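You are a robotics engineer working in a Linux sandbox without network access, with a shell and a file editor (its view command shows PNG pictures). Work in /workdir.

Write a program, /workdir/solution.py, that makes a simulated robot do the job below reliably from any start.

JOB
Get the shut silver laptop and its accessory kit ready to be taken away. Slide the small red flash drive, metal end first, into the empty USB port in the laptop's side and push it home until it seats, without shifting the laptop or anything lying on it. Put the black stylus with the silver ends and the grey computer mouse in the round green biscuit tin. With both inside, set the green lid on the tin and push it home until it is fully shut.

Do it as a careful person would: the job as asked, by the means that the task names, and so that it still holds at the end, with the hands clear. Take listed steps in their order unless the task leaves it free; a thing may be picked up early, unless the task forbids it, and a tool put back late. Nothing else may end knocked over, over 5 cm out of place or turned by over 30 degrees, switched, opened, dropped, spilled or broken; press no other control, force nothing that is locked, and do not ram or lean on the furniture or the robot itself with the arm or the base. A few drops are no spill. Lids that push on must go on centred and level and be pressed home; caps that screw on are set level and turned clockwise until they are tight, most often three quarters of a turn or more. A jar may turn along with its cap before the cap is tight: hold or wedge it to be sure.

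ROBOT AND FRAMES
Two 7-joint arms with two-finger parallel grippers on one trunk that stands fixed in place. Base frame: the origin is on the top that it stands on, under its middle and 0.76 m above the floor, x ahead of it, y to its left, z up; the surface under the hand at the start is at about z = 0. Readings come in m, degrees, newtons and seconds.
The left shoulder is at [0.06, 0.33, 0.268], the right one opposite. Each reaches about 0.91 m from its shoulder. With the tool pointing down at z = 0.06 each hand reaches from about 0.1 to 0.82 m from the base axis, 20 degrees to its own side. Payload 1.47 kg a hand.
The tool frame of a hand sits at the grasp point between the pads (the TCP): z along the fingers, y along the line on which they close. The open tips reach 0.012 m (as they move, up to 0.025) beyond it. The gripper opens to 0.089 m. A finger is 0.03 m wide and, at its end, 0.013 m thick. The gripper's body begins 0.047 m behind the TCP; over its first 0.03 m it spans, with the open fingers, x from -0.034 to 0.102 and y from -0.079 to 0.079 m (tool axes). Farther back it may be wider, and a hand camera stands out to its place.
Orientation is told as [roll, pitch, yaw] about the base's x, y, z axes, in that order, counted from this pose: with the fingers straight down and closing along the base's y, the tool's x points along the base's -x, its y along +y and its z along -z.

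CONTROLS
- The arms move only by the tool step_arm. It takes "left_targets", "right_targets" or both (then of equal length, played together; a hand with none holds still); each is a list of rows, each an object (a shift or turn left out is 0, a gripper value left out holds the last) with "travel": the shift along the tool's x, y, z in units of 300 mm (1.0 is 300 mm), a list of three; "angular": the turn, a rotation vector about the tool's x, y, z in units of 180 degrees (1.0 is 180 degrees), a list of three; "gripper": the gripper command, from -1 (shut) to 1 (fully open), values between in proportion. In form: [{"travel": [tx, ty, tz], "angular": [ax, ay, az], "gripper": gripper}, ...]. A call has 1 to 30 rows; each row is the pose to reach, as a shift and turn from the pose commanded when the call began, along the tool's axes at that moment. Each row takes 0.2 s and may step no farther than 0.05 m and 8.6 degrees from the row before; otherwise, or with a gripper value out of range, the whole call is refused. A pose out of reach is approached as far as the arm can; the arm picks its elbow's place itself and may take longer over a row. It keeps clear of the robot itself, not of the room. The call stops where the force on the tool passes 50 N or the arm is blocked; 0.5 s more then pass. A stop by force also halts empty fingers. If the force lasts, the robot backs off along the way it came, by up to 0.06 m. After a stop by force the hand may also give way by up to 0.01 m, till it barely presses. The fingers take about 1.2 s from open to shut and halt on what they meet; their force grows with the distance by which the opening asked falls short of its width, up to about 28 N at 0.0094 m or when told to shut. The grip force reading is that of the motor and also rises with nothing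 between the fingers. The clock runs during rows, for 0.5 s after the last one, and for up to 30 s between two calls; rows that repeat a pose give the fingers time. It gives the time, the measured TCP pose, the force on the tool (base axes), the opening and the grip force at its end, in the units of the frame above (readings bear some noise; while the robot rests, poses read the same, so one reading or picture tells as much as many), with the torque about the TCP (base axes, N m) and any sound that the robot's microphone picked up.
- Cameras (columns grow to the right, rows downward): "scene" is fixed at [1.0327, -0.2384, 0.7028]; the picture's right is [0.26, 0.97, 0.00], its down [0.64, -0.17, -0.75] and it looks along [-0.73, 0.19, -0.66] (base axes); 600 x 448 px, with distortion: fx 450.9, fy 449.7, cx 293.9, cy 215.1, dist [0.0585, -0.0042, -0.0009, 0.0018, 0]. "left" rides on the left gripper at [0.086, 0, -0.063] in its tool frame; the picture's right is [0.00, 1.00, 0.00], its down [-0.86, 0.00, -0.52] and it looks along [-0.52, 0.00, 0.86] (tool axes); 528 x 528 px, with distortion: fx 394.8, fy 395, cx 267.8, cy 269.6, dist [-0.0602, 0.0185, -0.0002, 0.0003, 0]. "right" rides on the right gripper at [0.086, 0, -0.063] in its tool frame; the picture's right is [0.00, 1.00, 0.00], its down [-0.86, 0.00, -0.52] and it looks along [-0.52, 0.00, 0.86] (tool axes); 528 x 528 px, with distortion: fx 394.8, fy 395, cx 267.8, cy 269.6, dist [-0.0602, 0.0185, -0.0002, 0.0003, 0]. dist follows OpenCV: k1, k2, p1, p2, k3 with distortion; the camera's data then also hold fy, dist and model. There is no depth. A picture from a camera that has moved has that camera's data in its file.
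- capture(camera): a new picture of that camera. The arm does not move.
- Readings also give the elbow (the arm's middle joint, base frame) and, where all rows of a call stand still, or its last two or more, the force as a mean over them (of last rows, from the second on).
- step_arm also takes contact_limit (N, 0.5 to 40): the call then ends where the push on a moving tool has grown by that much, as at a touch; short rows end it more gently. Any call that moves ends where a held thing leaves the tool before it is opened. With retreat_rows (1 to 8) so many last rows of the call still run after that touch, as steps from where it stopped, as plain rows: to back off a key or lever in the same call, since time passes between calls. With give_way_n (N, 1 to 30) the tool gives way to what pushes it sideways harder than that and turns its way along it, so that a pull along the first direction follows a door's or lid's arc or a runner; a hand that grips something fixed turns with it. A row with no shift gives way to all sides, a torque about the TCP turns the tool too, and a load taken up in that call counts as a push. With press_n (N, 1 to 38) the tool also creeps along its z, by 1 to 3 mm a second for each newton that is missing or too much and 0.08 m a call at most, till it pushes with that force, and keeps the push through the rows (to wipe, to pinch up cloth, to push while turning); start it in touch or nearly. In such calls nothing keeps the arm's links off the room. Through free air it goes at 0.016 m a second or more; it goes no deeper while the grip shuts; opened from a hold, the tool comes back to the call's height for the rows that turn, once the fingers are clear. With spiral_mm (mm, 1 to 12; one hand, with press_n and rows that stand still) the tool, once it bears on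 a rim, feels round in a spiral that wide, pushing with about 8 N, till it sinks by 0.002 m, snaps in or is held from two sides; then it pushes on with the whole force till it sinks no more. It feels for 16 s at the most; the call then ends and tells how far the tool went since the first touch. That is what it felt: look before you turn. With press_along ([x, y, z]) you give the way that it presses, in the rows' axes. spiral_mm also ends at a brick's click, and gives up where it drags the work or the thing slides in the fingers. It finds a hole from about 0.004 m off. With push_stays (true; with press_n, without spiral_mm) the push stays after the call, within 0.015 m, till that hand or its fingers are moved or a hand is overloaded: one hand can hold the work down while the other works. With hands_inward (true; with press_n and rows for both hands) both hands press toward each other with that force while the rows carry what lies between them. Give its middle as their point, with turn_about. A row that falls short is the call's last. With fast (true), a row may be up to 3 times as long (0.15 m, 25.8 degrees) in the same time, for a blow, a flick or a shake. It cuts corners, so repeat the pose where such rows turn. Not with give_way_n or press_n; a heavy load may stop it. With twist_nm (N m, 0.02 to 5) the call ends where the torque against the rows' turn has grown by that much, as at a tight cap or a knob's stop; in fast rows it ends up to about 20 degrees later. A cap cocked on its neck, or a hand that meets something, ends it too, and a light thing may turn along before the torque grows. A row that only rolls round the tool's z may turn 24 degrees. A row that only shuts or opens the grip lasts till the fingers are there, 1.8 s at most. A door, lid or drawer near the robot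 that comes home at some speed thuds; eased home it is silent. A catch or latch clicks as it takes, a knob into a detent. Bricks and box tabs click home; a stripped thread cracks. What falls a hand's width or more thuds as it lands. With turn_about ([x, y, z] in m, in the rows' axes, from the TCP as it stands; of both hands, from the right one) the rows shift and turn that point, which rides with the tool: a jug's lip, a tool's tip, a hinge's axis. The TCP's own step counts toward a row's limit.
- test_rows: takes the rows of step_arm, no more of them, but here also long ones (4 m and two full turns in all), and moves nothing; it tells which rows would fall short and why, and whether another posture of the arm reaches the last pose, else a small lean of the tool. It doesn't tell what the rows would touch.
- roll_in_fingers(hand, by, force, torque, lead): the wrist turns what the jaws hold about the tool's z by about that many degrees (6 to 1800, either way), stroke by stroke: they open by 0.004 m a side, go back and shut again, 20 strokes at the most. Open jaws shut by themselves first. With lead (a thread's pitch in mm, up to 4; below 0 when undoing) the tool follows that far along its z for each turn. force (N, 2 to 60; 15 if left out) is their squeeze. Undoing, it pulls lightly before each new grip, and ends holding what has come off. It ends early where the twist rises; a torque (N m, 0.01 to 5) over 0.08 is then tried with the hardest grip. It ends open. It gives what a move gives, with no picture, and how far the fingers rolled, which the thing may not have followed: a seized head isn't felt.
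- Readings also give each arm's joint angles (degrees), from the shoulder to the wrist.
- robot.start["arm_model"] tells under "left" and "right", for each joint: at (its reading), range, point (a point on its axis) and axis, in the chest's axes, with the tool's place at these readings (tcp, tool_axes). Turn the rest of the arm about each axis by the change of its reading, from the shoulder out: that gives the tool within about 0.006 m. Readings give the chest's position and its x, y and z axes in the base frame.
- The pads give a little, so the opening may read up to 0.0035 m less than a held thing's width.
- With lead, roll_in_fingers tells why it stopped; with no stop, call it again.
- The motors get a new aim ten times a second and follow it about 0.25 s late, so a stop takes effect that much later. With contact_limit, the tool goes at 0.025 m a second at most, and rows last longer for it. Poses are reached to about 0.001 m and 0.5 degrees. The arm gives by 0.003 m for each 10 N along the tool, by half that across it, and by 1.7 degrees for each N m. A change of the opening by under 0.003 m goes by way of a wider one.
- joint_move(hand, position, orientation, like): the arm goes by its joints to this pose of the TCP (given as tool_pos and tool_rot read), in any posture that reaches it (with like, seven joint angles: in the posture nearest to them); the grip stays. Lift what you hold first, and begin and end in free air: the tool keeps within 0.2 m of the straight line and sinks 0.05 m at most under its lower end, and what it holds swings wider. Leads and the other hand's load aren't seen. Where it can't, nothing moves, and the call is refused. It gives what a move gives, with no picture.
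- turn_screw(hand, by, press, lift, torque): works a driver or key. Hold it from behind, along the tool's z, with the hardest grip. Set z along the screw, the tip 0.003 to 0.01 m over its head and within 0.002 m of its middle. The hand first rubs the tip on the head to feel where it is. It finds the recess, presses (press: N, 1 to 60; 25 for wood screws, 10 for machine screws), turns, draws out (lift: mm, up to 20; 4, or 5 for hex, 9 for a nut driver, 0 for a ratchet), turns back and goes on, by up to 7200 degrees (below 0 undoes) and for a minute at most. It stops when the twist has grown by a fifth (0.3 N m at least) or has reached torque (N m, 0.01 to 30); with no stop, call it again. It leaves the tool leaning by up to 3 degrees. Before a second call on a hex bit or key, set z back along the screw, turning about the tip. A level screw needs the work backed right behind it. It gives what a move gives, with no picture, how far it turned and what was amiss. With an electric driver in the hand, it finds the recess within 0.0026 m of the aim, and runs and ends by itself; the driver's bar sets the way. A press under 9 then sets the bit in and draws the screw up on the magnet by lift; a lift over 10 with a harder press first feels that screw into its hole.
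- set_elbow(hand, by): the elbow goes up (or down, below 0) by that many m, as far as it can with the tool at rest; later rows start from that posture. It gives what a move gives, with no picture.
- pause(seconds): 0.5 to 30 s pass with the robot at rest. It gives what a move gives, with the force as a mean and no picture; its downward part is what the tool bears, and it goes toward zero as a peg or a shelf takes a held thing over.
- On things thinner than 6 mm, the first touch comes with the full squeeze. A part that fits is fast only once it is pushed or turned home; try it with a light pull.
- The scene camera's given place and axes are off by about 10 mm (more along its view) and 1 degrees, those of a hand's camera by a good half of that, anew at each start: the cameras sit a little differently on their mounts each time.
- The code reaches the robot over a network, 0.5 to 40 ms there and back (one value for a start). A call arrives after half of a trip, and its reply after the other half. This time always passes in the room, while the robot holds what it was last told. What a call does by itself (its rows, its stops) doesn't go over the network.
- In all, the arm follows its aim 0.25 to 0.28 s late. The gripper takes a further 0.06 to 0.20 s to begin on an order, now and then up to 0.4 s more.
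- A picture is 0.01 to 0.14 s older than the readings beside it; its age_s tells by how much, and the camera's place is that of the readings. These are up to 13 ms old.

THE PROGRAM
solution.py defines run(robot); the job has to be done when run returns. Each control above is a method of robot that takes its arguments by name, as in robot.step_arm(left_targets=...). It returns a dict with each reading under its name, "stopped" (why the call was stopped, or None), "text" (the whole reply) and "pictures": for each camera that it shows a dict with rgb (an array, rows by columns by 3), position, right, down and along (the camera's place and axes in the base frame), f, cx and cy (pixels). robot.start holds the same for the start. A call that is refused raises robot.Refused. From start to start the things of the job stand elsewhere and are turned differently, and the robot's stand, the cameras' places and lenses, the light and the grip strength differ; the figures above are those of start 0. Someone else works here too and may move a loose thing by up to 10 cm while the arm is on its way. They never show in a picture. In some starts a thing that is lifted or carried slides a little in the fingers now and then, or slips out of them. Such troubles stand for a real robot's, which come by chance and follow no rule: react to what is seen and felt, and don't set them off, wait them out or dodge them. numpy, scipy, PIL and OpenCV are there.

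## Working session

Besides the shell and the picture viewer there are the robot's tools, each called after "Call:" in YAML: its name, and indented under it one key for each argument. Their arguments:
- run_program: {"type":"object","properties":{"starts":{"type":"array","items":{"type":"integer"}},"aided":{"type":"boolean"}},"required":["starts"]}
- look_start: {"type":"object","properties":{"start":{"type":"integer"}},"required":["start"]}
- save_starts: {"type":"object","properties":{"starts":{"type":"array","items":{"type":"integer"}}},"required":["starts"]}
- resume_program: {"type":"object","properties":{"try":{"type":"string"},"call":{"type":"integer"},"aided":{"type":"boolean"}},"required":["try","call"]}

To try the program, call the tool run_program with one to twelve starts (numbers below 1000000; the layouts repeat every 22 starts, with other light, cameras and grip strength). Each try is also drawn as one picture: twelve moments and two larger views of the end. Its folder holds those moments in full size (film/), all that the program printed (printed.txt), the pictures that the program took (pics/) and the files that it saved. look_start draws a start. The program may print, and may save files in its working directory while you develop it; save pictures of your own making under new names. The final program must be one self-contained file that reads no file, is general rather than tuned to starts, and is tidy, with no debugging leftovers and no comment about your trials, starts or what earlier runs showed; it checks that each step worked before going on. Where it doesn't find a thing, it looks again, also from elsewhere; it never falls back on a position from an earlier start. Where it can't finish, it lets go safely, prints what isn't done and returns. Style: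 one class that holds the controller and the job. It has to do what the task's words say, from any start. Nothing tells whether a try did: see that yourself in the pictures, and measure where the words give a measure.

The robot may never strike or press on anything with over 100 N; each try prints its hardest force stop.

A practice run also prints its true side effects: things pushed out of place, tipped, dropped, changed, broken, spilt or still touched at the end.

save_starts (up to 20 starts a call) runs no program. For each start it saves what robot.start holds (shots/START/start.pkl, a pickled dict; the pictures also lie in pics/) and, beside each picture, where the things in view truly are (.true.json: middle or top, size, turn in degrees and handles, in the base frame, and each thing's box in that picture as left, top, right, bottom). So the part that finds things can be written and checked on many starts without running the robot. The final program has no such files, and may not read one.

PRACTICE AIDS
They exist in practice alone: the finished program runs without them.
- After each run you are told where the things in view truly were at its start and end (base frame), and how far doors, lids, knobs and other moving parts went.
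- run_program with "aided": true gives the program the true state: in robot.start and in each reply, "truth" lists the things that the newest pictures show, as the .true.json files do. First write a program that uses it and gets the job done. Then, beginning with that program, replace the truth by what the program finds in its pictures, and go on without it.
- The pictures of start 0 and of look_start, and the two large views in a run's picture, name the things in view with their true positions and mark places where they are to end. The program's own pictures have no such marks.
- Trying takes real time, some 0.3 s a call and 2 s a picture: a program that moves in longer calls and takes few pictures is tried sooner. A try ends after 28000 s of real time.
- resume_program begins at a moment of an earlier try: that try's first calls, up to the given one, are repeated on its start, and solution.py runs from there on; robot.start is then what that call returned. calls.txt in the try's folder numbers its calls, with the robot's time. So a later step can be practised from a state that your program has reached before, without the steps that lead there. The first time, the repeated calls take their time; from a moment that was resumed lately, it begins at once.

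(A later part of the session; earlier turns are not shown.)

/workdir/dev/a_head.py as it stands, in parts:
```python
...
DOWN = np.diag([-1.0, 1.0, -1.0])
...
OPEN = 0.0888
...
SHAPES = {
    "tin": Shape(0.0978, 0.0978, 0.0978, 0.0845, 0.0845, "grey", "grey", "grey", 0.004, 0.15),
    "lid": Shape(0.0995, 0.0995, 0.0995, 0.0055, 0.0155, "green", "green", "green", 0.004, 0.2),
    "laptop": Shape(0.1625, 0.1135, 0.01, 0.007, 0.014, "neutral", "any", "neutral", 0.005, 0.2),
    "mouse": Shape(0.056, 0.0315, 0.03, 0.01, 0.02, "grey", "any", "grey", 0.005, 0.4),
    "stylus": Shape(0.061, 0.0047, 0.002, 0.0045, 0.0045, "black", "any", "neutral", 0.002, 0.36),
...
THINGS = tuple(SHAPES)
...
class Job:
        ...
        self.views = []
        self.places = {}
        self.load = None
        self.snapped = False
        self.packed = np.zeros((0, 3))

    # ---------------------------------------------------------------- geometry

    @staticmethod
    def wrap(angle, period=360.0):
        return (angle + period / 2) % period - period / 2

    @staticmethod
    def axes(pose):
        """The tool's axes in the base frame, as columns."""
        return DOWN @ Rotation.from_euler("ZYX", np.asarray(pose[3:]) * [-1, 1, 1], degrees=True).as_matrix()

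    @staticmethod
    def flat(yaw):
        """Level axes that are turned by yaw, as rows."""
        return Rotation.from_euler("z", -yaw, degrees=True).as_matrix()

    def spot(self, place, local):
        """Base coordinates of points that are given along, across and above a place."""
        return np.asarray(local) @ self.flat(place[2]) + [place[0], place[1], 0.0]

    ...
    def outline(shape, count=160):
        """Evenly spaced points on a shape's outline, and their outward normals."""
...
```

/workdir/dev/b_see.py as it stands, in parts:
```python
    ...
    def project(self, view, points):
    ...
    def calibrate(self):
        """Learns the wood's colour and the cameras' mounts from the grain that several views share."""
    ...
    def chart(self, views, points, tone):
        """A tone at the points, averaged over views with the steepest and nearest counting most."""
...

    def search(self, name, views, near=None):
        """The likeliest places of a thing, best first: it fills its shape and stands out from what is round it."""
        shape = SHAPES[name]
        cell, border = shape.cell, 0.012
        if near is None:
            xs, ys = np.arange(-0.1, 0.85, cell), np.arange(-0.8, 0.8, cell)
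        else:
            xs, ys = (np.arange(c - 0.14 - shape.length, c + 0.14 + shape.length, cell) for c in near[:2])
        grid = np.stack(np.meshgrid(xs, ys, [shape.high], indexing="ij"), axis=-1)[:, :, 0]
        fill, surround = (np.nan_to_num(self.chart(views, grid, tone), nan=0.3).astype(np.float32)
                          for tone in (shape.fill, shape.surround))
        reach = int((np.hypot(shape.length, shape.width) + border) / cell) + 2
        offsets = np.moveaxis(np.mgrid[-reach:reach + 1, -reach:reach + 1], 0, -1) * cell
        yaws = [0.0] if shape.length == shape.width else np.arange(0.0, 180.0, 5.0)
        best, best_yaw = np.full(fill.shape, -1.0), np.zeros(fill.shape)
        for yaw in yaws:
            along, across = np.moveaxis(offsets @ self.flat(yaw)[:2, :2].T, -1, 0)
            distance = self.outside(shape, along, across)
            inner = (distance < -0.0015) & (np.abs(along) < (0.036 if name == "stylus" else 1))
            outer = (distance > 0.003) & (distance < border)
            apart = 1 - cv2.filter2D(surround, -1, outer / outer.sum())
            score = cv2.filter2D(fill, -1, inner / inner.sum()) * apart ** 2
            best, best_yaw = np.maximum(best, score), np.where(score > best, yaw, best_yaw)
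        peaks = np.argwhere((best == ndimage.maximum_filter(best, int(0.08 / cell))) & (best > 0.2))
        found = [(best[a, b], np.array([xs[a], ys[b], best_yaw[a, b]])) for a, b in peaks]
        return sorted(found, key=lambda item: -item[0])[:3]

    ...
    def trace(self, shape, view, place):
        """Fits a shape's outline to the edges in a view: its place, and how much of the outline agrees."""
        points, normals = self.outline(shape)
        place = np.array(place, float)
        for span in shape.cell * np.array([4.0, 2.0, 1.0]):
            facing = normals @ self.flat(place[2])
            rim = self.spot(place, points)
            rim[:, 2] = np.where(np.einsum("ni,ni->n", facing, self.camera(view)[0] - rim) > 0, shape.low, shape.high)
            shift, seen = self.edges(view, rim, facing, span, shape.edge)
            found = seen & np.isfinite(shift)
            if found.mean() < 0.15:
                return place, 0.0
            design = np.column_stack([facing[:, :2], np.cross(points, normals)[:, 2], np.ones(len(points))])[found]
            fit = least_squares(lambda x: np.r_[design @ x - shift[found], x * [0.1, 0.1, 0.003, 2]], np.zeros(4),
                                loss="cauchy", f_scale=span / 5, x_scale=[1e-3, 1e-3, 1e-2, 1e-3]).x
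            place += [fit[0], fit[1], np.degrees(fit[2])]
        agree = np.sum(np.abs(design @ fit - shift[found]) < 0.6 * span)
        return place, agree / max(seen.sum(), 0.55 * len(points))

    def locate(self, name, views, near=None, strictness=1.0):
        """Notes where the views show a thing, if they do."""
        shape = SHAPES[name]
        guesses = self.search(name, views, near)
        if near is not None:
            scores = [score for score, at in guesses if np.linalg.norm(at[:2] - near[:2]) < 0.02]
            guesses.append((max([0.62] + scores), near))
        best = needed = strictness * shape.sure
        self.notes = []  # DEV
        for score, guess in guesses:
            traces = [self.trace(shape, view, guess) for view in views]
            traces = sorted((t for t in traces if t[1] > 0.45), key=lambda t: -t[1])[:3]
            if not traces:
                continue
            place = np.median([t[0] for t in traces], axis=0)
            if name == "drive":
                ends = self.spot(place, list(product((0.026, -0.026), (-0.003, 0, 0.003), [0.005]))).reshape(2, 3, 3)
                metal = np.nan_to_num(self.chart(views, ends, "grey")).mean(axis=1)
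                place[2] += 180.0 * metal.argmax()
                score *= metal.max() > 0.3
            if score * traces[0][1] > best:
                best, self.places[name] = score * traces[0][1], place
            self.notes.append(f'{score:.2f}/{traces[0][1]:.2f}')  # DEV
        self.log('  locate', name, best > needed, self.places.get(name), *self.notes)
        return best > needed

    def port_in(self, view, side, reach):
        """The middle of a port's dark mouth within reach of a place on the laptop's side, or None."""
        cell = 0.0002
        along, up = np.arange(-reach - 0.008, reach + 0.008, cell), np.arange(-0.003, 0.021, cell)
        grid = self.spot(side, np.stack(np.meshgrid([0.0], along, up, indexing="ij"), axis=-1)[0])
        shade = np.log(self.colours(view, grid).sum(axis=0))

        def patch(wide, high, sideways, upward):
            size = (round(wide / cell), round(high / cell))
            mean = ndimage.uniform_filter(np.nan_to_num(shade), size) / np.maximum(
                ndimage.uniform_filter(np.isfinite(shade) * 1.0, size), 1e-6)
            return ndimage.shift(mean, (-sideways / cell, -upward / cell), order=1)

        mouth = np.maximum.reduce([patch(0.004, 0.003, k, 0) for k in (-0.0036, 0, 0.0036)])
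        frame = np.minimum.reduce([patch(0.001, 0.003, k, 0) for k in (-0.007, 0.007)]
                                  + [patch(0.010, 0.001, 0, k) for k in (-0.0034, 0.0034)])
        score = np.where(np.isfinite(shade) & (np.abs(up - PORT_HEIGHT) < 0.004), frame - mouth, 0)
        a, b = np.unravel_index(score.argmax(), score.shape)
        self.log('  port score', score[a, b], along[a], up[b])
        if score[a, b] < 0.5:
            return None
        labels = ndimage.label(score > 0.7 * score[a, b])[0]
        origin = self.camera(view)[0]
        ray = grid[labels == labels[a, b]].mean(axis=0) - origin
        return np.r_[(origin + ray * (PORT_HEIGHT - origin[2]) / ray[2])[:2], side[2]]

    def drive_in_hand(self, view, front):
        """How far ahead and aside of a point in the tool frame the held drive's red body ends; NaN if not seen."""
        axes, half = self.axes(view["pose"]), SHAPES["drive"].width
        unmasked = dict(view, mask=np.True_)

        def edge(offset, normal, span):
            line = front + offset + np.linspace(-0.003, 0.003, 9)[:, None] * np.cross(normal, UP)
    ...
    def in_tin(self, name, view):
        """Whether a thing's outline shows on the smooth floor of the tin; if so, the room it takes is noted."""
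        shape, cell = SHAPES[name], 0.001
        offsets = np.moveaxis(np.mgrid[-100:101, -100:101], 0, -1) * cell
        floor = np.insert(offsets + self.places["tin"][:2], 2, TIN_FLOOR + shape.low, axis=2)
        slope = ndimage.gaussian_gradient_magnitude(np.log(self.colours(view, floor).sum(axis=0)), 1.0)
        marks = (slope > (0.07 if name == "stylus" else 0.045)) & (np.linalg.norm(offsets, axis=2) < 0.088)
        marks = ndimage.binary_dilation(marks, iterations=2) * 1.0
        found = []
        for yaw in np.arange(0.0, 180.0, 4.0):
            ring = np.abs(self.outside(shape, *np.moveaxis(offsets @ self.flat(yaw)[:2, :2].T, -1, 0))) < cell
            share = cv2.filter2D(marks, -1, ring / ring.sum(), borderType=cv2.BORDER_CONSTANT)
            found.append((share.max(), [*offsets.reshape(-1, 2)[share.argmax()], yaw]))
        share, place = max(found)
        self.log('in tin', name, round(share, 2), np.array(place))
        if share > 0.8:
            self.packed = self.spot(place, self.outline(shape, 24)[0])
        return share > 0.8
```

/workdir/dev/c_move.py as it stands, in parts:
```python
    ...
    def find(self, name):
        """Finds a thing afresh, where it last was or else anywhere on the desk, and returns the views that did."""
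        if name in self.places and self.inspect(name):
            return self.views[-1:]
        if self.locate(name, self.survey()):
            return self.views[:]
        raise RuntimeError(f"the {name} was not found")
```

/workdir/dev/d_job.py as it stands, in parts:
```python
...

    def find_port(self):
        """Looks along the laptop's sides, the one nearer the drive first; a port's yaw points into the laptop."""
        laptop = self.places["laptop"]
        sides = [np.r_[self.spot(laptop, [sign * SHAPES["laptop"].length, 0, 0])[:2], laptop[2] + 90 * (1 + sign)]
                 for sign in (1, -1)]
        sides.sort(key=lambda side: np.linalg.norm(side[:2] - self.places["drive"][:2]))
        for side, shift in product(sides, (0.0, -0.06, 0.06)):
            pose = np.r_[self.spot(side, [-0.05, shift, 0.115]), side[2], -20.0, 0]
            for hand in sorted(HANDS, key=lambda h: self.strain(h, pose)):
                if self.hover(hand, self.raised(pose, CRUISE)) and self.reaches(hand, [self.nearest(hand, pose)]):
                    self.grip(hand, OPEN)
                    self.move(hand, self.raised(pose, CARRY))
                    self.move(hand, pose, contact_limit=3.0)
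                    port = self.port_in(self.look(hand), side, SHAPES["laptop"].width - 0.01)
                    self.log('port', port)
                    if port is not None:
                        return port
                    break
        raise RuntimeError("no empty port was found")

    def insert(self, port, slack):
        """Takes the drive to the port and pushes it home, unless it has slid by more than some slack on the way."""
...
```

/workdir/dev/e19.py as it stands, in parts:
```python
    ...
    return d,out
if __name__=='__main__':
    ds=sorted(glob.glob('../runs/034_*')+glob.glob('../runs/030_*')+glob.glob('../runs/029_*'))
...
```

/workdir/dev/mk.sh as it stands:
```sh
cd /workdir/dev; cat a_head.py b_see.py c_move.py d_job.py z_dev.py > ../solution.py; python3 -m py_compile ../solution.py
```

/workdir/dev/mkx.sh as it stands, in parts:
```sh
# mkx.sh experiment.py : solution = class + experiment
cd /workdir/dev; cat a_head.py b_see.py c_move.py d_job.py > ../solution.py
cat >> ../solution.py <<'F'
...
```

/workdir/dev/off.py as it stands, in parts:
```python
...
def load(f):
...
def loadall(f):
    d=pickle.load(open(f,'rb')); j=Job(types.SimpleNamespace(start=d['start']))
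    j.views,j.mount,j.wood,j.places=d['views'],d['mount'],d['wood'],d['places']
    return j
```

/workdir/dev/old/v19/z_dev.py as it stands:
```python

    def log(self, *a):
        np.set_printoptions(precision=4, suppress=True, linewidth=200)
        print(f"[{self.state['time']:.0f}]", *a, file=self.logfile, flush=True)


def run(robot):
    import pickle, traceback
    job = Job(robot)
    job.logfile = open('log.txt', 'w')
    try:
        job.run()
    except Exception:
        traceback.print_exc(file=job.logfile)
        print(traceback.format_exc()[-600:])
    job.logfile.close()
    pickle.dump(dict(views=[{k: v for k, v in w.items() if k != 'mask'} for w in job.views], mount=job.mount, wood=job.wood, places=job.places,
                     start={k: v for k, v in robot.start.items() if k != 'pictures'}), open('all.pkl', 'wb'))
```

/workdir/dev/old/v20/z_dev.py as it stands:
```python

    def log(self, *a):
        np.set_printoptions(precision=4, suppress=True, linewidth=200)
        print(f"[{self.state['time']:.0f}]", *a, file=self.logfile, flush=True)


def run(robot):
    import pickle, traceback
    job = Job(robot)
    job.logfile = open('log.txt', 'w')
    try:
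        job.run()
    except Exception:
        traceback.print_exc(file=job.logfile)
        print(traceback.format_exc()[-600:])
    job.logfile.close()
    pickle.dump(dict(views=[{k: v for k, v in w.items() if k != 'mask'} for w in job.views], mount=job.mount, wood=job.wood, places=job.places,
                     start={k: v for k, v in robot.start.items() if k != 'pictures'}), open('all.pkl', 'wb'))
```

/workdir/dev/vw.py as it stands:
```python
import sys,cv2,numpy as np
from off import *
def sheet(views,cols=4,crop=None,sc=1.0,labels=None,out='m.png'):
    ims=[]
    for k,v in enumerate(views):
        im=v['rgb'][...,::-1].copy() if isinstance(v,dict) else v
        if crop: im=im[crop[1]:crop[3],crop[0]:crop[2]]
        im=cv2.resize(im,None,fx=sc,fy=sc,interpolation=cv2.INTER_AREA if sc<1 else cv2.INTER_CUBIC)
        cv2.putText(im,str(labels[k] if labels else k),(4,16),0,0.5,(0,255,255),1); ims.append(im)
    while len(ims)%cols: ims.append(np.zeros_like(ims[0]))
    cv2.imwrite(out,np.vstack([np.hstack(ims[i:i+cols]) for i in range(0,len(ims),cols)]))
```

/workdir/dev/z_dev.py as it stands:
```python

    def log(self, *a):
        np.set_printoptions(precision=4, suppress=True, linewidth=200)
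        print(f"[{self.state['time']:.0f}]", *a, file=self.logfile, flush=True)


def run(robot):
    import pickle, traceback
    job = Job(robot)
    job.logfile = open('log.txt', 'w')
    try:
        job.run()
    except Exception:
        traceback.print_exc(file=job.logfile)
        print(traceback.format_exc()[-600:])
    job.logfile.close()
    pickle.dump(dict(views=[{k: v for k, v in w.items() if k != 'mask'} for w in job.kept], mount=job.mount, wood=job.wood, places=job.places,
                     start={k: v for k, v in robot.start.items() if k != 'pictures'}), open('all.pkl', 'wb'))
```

View /workdir/dev/m.png

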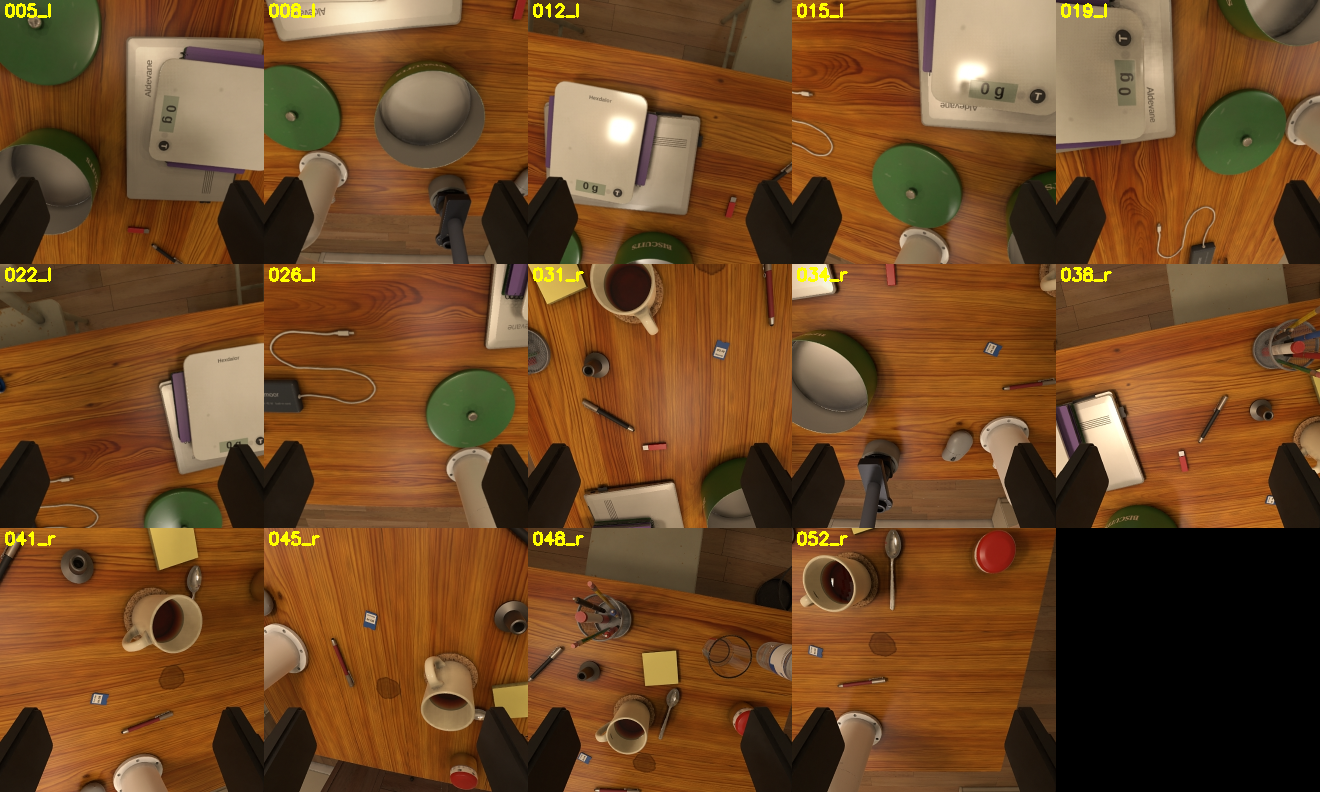

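```bash
cd /workdir/dev; cat >> off.py <<'E'
def frompics(d,count=None):
    """A job with the views of a try that kept no pickle."""
    import json
    start=pickle.load(open('/workdir/runs/039_start1085/all.pkl','rb'))['start']
    j=Job(types.SimpleNamespace(start=start))
    for f in [f for f in sorted(glob.glob(d+'/pics/*.json')) if not f.split('/')[-1].startswith('000')][:count]:
        v=json.load(open(f)); v={k:(np.array(x) if isinstance(x,list) and k!='dist' else x) for k,x in v.items()}
        v['rgb']=cv2.imread(f[:-4]+'png')[...,::-1].copy(); v['hand']=f[:-5].split('_')[-1]; v['width']=OPEN
        lens=np.column_stack([v[k] for k in ('right','down','along')])
        a=np.arcsin(0.52); tool=lens@np.array([[0,1,0],[-np.cos(a),0,-np.sin(a)],[-np.sin(a),0,np.cos(a)]])
        ang=Rotation.from_matrix(DOWN@tool).as_euler('ZYX',degrees=True)*[-1,1,1]
        v['pose']=np.r_[v['position']-tool@[0.086,0,-0.063],ang]; j.views.append(v)
    return j
E
cat > e22.py <<'E'
from vw import *
j=frompics('../runs/041_start1107',14); j.verbose=1
print(j.views[0]['pose']); j.calibrate(); print(j.wood,{h:m*1000 for h,m in j.mount.items()})
for n in THINGS: j.locate(n,j.views)
sh=SHAPES['laptop']
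for s,g in j.search('laptop',j.views):
    print(round(s,2),g,[(k,np.round(p,3).tolist(),round(a,2)) for k,(p,a) in enumerate(j.trace(sh,v,g) for v in j.views) if a>0.25])
xs,ys=np.arange(-0.1,0.85,0.0025),np.arange(-0.8,0.8,0.0025)
grid=np.stack(np.meshgrid(xs,ys,[sh.high],indexing='ij'),-1)[:,:,0]
im=[np.nan_to_num(j.chart(j.views,grid,t),nan=0.3)[::-1,::-1] for t in ('neutral','wood')]
cv2.imwrite('m.png',np.hstack(im)*255)
E
python3 e22.py
```

```text
[  0.4    0.25   0.3  -84.98  10.25   0.06]
{'left': array([129.,  71.,  25.]), 'right': array([142.,  78.,  27.])} {'left': array([  2.51, -12.17, -13.05,   1.42,   3.06,  11.24]), 'right': array([  5.34, -15.2 ,   6.26,   3.39,   1.91,   5.88])}
  locate tin True [ 0.24  0.08 -0.  ] 0.98/1.00
  locate lid True [ 0.23  0.36 -0.  ] 0.92/1.00
  locate laptop True [ 0.85 -0.28 90.04] 0.63/0.64 0.62/0.52 0.61/0.57
  locate mouse True [  0.03  -0.21 156.74] 0.91/0.62 0.55/0.82
  locate stylus True [  0.52  -0.15 140.77] 0.86/0.91
  locate drive True [ 0.43 -0.07 -0.07] 0.84/1.00 0.67/0.75
0.63 [ 0.85 -0.27 90.  ] [(9, [0.848, -0.276, 90.208], np.float64(0.64)), (12, [0.848, -0.287, 89.866], np.float64(0.55))]
0.62 [ 0.85 -0.51 90.  ] [(12, [0.848, -0.515, 90.43], np.float64(0.52))]
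0.61 [ 0.85 -0.42 90.  ] [(12, [0.848, -0.426, 90.353], np.float64(0.57))][ WARN:0@33.835] global loadsave.cpp:1063 imwrite_ Unsupported depth image for selected encoder is fallbacked to CV_8U.
```

View /workdir/dev/m.png

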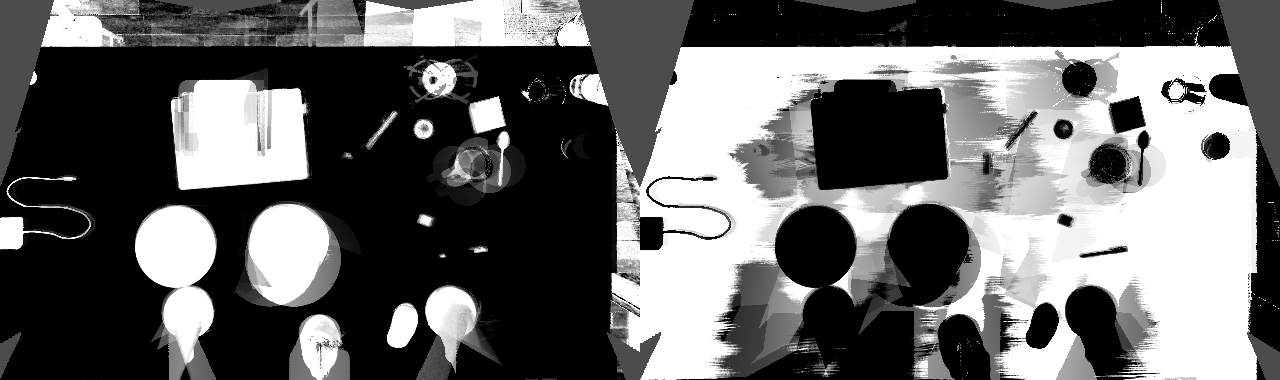

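```bash
cd /workdir/dev; mkdir -p old/v21; cp [a-d]_*.py z_dev.py old/v21/; python3 - <<'E'
def sub(f,a,b):
    s=open(f).read(); assert s.count(a)==1,(f,a,s.count(a)); open(f,'w').write(s.replace(a,b))
sub('b_see.py','''            apart = 1 - cv2.filter2D(surround, -1, outer / outer.sum())
            score = cv2.filter2D(fill, -1, inner / inner.sum()) * apart ** 2
''','''            score = self.cover(fill, inner) * self.cover(1 - surround, outer) ** 2
''')
sub('b_see.py','''    def search(self, name, views, near=None):''','''    @staticmethod
    def cover(chart, stencil):
        """The mean of a chart under a stencil that is laid on each cell; what is off the chart counts as nothing."""
        return cv2.filter2D(chart, -1, stencil / stencil.sum(), borderType=cv2.BORDER_CONSTANT)

    def search(self, name, views, near=None):''')
sub('b_see.py','''            share = cv2.filter2D(marks, -1, ring / ring.sum(), borderType=cv2.BORDER_CONSTANT)
''','''            share = self.cover(marks, ring)
''')
sub('b_see.py','key=lambda item: -item[0])[:3]','key=lambda item: -item[0])[:5]')
E
cat > e23.py <<'E'
# margins of the first survey
from vw import *
import os
from multiprocessing import Pool
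cv2.setNumThreads(1)
def one(d):
    try:
        if os.path.exists(d+'/all.pkl'):
            j=loadall(d+'/all.pkl'); j.views=j.views[:14]
        else:
            j=frompics(d,14); j.calibrate()
        out={}
        for n in THINGS:
            sh=SHAPES[n]; c=[]
            for s,g in j.search(n,j.views):
                tr=sorted((t for t in (j.trace(sh,v,g) for v in j.views) if t[1]>0.45),key=lambda t:-t[1])[:3]
                a=tr[0][1] if tr else 0; p=np.median([t[0] for t in tr],axis=0) if tr else g
                if n=='drive' and tr:
                    ends=j.spot(p,list(product((0.026,-0.026),(-0.003,0,0.003),[0.005]))).reshape(2,3,3)
                    a*=np.nan_to_num(j.chart(j.views,ends,'grey')).mean(axis=1).max()>0.3
                c.append((s*a,s,a,p))
            out[n]=c
        return d,out
    except Exception as e: return d,repr(e)
if __name__=='__main__':
    ds=sorted(sum((glob.glob(f'../runs/{k:03d}_*') for k in (24,25,28,29,30,34,35,39,40,41)),[]))
    with Pool(int(os.cpu_count())) as p: R=dict(p.map(one,ds,1))
    pickle.dump(R,open('margins.pkl','wb'))
E
nproc; OMP_NUM_THREADS=1 OPENBLAS_NUM_THREADS=1 timeout 3000 python3 e23.py; echo done
```

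```text
2
Still running in the background as job /tmp/bash_jobs.1000/134dcde7cd9c (pid 9528).
```

```bash
cd /workdir/dev; cat > e24.py <<'E'
import pickle,numpy as np,collections
np.set_printoptions(precision=3,suppress=True)
R=pickle.load(open('margins.pkl','rb')); print(len(R),[ (d,r) for d,r in R.items() if isinstance(r,str)])
R={d:r for d,r in R.items() if not isinstance(r,str)}
for n in ('tin','lid','laptop','mouse','stylus','drive'):
    lay=collections.defaultdict(list)
    for d,r in R.items():
        if r[n]: lay[int(d.split('start')[1])%22].append(max(r[n],key=lambda c:c[0])[3][:2])
    rows=[]
    for d,r in R.items():
        t=np.median(lay[int(d.split('start')[1])%22],axis=0)
        T=[c for c in r[n] if np.linalg.norm(c[3][:2]-t)<0.03]; F=[c for c in r[n] if np.linalg.norm(c[3][:2]-t)>=0.03]
        a=max(T,key=lambda c:c[0]) if T else (0,0,0,t); b=max(F,key=lambda c:c[0]) if F else (0,0,0,t*0)
        rank=sum(c[1]>a[1] for c in F)
        rows.append((a[0]-b[0],d[8:],a[0],b[0],rank,b[3][:2],a[1],a[2]))
    print(n,'true min/med',np.round([min(r[2] for r in rows),np.median([r[2] for r in rows])],2),'false max',round(max(r[3] for r in rows),2),'worst rank',max(r[4] for r in rows))
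    for r in sorted(rows,key=lambda r:r[0])[:3]: print('   ',r[1],f'true {r[2]:.2f} ({r[6]:.2f}/{r[7]:.2f}) false {r[3]:.2f} at',r[5])
E
python3 e24.py
```

```text
102 []
tin true min/med [0.7  0.97] false max 0.0 worst rank 0
    030_start1049 true 0.70 (0.78/0.90) false 0.00 at [ 0.116 -0.324]
    040_start1093 true 0.72 (0.78/0.91) false 0.00 at [ 0.116 -0.328]
    041_start1110 true 0.72 (0.80/0.90) false 0.00 at [0.116 0.324]
lid true min/med [0.85 0.93] false max 0.12 worst rank 0
    025_start105 true 0.90 (0.90/1.00) false 0.10 at [0.176 0.008]
    025_start108 true 0.93 (0.93/1.00) false 0.12 at [0.165 0.018]
    034_start1066 true 0.95 (0.95/1.00) false 0.11 at [ 0.183 -0.007]
laptop true min/med [0.45 0.52] false max 0.42 worst rank 0
    030_start1042 true 0.49 (0.59/0.82) false 0.41 at [0.596 0.152]
    024_start96 true 0.47 (0.60/0.78) false 0.38 at [0.596 0.153]
    029_start1020 true 0.50 (0.61/0.82) false 0.41 at [0.594 0.153]
mouse true min/med [0.52 0.72] false max 0.54 worst rank 0
    030_start1041 true 0.61 (0.91/0.67) false 0.54 at [ 0.623 -0.68 ]
    041_start1107 true 0.56 (0.91/0.62) false 0.45 at [ 0.625 -0.681]
    025_start95 true 0.59 (0.92/0.64) false 0.47 at [ 0.625 -0.68 ]
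stylus true min/med [0.64 0.77] false max 0.26 worst rank 0
    039_start1079 true 0.64 (0.79/0.82) false 0.22 at [0.641 0.634]
    041_start1101 true 0.74 (0.90/0.82) false 0.26 at [0.639 0.645]
    030_start1041 true 0.72 (0.90/0.81) false 0.21 at [ 0.016 -0.752]
drive true min/med [0.63 0.8 ] false max 0.5 worst rank 1
    039_start1079 true 0.79 (0.79/1.00) false 0.50 at [ 0.25  -0.587]
    030_start1051 true 0.77 (0.77/1.00) false 0.45 at [ 0.205 -0.236]
    041_start1107 true 0.84 (0.84/1.00) false 0.50 at [ 0.207 -0.336]
```

```bash
cd /workdir/dev; grep -h -o '"name": "[a-z ]*\(bottle\|glass\)[a-z ]*"[^}]*' ../shots/*/pics/*.true.json 2>/dev/null | cut -c1-220 | awk '!s[$2 $3]++' | head -5; cat > e25.py <<'E'
from vw import *
R=pickle.load(open('margins.pkl','rb'))
ims=[]
for d,n in (('../runs/030_start1041','mouse'),('../runs/030_start1042','laptop')):
    j=loadall(d+'/all.pkl'); j.views=j.views[:14]; sh=SHAPES[n]
    for s,g in j.search(n,j.views)[:2]:
        tr=sorted(((a,k,p) for k,(p,a) in enumerate(j.trace(sh,v,g) for v in j.views) if a>0.3),key=lambda t:-t[0])
        print(n,round(s,2),g,[(k,round(float(a),2),np.round(p,3).tolist()) for a,k,p in tr])
        a,k,p=tr[0]; v=j.views[k]; im=v['rgb'][...,::-1].copy()
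        for x,y in zip(*j.project(v,j.spot(p,j.outline(sh,60)[0])+[0,0,sh.high])): cv2.circle(im,(int(x),int(y)),1,(0,255,0),-1)
        ims.append(im)
sheet(ims,4,None,0.7)
E
python3 e25.py
```

```text
mouse 0.91 [  0.04  -0.2  160.  ] [(8, 0.67, [0.031, -0.206, 156.28]), (1, 0.44, [0.032, -0.208, 157.407])]
mouse 0.62 [ 0.63 -0.67 70.  ] [(12, 0.87, [0.623, -0.68, 73.286])]
laptop 0.59 [ 0.55  0.1  95.  ] [(7, 0.82, [0.549, 0.1, 94.981]), (9, 0.79, [0.552, 0.1, 95.062]), (0, 0.67, [0.55, 0.1, 94.86]), (2, 0.64, [0.551, 0.1, 95.183]), (12, 0.51, [0.55, 0.1, 94.437]), (10, 0.47, [0.55, 0.1, 94.898]), (11, 0.41, [0.55, 0.1, 95.359])]
laptop 0.55 [0.59 0.16 5.  ] [(7, 0.74, [0.594, 0.152, 4.818]), (9, 0.48, [0.596, 0.154, 5.209]), (12, 0.47, [0.596, 0.152, 4.416]), (10, 0.45, [0.594, 0.153, 4.821]), (11, 0.42, [0.594, 0.154, 5.378]), (8, 0.41, [0.594, 0.152, 5.16]), (0, 0.32, [0.594, 0.151, 4.881])]
```

View /workdir/dev/m.png

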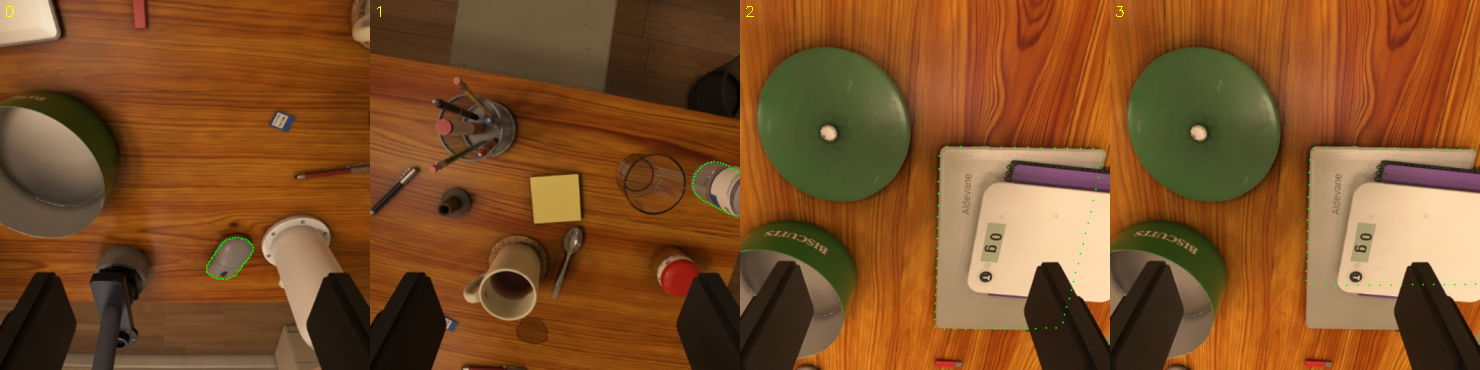

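```bash
cd /workdir/dev; python3 - <<'E'
def sub(f,a,b):
    s=open(f).read(); assert s.count(a)==1,(f,a,s.count(a)); open(f,'w').write(s.replace(a,b))
sub('b_see.py','''        """Fits a shape's outline to the edges in a view: its place, and how much of the outline agrees."""''',
'''        """Fits a shape's outline to the edges in a view: its place, how much of what shows agrees, and which points."""''')
sub('b_see.py','''                return place, 0.0
''','''                return place, 0.0, found
''')
sub('b_see.py','''        agree = np.sum(np.abs(design @ fit - shift[found]) < 0.6 * span)
        return place, agree / max(seen.sum(), 0.55 * len(points))
''','''        agree = found.copy()
        agree[found] = np.abs(design @ fit - shift[found]) < 0.6 * span
        return place, agree.sum() / max(seen.sum(), 0.55 * len(points)), agree
''')
sub('b_see.py','''        """Notes where the views show a thing, if they do."""''',
'''        """Notes where the views show a thing, if they do. Only near a known place will a part of its outline do."""''')
sub('b_see.py','''            if score * traces[0][1] > best:
                best, self.places[name] = score * traces[0][1], place
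            self.notes.append(f'{score:.2f}/{traces[0][1]:.2f}')  # DEV
''','''            support = np.any([t[2] for t in traces], axis=0).mean() if near is None else traces[0][1]
            if score * support > best:
                best, self.places[name] = score * support, place
            self.notes.append(f'{score:.2f}/{support:.2f}')  # DEV
            self.cands.append((score * support, score, support, place))  # DEV
''')
sub('b_see.py','''        self.notes = []  # DEV''','''        self.notes, self.cands = [], []  # DEV''')
sub('d_job.py','''    def find_port(self):
        """Looks along the laptop's sides, the one nearer the drive first; a port's yaw points into the laptop."""''',
'''    def scan_sides(self):
        """Looks along the laptop's sides for an empty port, the side nearer the drive first; None if there is none."""''')
sub('d_job.py','''                    break
        raise RuntimeError("no empty port was found")
''','''                    break
        return None

    def find_port(self):
        """The place of the empty port, with a yaw that points into the laptop."""
        for _ in range(3):
            port = self.scan_sides()
            if port is not None:
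                return port
            self.find("laptop")
        raise RuntimeError("no empty port was found")
''')
E
python3 - <<'E'
s=open('e23.py').read()
a=s.index("        for n in THINGS:"); b=s.index("        return d,out")
s=s[:a]+"        for n in THINGS:\n            j.locate(n,j.views); out[n]=j.cands\n"+s[b:]
open('e23.py','w').write(s)
E
awk 'length>120 && !/self.log|DEV/' [a-d]_*.py; OMP_NUM_THREADS=1 OPENBLAS_NUM_THREADS=1 timeout 3000 python3 e23.py; python3 e24.py
```

```text
Still running in the background as job /tmp/bash_jobs.1000/0a89f0e1079f (pid 10004).
```

```bash
cat /tmp/bash_jobs.1000/0a89f0e1079f/stdout /tmp/bash_jobs.1000/0a89f0e1079f/stderr
```

```text
102 []
tin true min/med [0.7  0.97] false max 0 worst rank 0
    041_start1110 true 0.70 (0.80/0.88) false 0.00 at [ 0. -0.]
    040_start1093 true 0.74 (0.78/0.94) false 0.00 at [0. 0.]
    030_start1049 true 0.74 (0.78/0.95) false 0.00 at [0. 0.]
lid true min/med [0.85 0.93] false max 0.06 worst rank 0
    025_start105 true 0.90 (0.90/1.00) false 0.06 at [0.176 0.008]
    029_start1029 true 0.85 (0.85/1.00) false 0.00 at [0. 0.]
    030_start1051 true 0.86 (0.86/1.00) false 0.00 at [0. 0.]
laptop true min/med [0.39 0.49] false max 0.29 worst rank 0
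    024_start99 true 0.39 (0.61/0.65) false 0.28 at [0.594 0.406]
    024_start94 true 0.44 (0.62/0.72) false 0.28 at [0.594 0.404]
    028_start127 true 0.44 (0.60/0.72) false 0.26 at [0.544 0.353]
mouse true min/med [0.53 0.75] false max 0.35 worst rank 0
    030_start1041 true 0.61 (0.91/0.67) false 0.35 at [ 0.623 -0.68 ]
    041_start1107 true 0.56 (0.91/0.62) false 0.29 at [ 0.625 -0.681]
    025_start95 true 0.63 (0.92/0.69) false 0.33 at [ 0.625 -0.68 ]
stylus true min/med [0.69 0.81] false max 0.26 worst rank 0
    039_start1079 true 0.69 (0.79/0.88) false 0.22 at [0.641 0.634]
    028_start122 true 0.78 (0.90/0.88) false 0.24 at [0.641 0.634]
    024_start94 true 0.75 (0.88/0.86) false 0.20 at [ 0.788 -0.448]
drive true min/med [0.63 0.81] false max 0.58 worst rank 0
    030_start1051 true 0.77 (0.77/1.00) false 0.55 at [ 0.205 -0.236]
    041_start1107 true 0.84 (0.84/1.00) false 0.58 at [ 0.207 -0.336]
    025_start89 true 0.79 (0.79/1.00) false 0.40 at [ 0.685 -0.632]
```

```bash
cd /workdir/dev; cat > e26.py <<'E'
import glob,re,numpy as np,collections
ds=sorted(sum((glob.glob(f'../runs/{k:03d}_*') for k in (24,25,28,29,30,34,35,39)),[]))
S=collections.defaultdict(list)
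for d in ds:
    L=open(d+'/log.txt').read().split('\n')
    for i,l in enumerate(L):
        nxt=L[i+1] if i+1<len(L) else ''
        if 'port score' in l: S['port '+('first' if '] port' in nxt else 'second')].append((float(l.split()[3]),d[8:]))
        m=re.search(r'in tin (\w+) ([\d.]+)',l)
        if m: S['in tin '+m[1]+(' yes' if float(m[2])>0.8 else ' no')].append((float(m[2]),d[8:]))
        m=re.search(r'locate ([a-z ]+) (True|False) \[.*\](.*)',l)
        if m and i>5:
            v=max([float(a)*float(b) for a,b in re.findall(r'([\d.]+)/([\d.]+)',m[3])] or [0])
            kind='check' if 'descend' in nxt else 'look'
            S[f'{m[1]} {m[2]}'+(' '+kind if m[2]=='True' else '')].append((round(v,2),d[8:]))
        if '] depth' in l: S['depth'].append((float(l.split()[2])*1000,d[8:]))
        if 'lid pressed' in l: S['lid pressed'].append((float(l.split()[3])*1000,d[8:]))
for k in sorted(S):
    v=sorted(S[k]); a=np.array([x[0] for x in v])
    print(f'{k:24s} n={len(a):3d} min {a.min():.2f} p5 {np.percentile(a,5):.2f} med {np.median(a):.2f} max {a.max():.2f}',v[0][1],v[-1][1])
E
python3 e26.py
```

```text
depth                    n= 86 min -1.24 p5 9.73 med 11.21 max 13.22 025_start101 030_start1047
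drive True check         n=256 min 0.53 p5 0.60 med 0.68 max 0.86 030_start1043 028_start117
drive True look          n=128 min 0.71 p5 0.77 med 0.82 max 0.87 028_start124 029_start1015
in tin mouse no          n= 13 min 0.45 p5 0.45 med 0.54 max 0.73 039_start1085 029_start1020
in tin mouse yes         n= 78 min 0.83 p5 0.91 med 0.97 max 1.00 029_start1027 039_start1084
in tin stylus yes        n= 79 min 0.98 p5 0.99 med 1.00 max 1.00 025_start95 039_start1087
lid True check           n= 92 min 0.70 p5 0.73 med 0.78 max 0.89 029_start1027 034_start1074
lid True look            n= 92 min 0.82 p5 0.84 med 0.87 max 0.97 028_start114 039_start1084
lid pressed              n= 79 min -0.60 p5 -0.31 med 0.43 max 0.91 028_start125 029_start1014
mouse False              n=  9 min 0.00 p5 0.00 med 0.00 max 0.24 024_start98 034_start1067
mouse True check         n=199 min 0.30 p5 0.45 med 0.76 max 0.87 024_start100 034_start1077
mouse True look          n=108 min 0.80 p5 0.81 med 0.84 max 0.94 024_start99 025_start95
plugged drive True look  n= 79 min 0.55 p5 0.57 med 0.60 max 0.62 028_start122 034_start1076
port first               n= 80 min 1.17 p5 1.29 med 1.56 max 1.80 034_start1077 028_start131
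port second              n= 86 min 0.00 p5 0.00 med 1.23 max 1.53 025_start92 024_start91
shut lid True look       n= 79 min 0.80 p5 0.84 med 0.89 max 0.96 030_start1051 029_start1026
stylus False             n=  4 min 0.00 p5 0.00 med 0.00 max 0.00 025_start92 035_start1060
stylus True check        n=170 min 0.37 p5 0.51 med 0.70 max 0.91 034_start1066 028_start124
stylus True look         n= 88 min 0.50 p5 0.65 med 0.77 max 0.86 034_start1060 029_start1013
tin False                n= 11 min 0.00 p5 0.00 med 0.00 max 0.00 025_start97 039_start1085
tin True look            n=351 min 0.22 p5 0.40 med 0.85 max 1.00 028_start112 039_start1083
```

```bash
cd /workdir; sh dev/mk.sh
```

```text
(no output)
```

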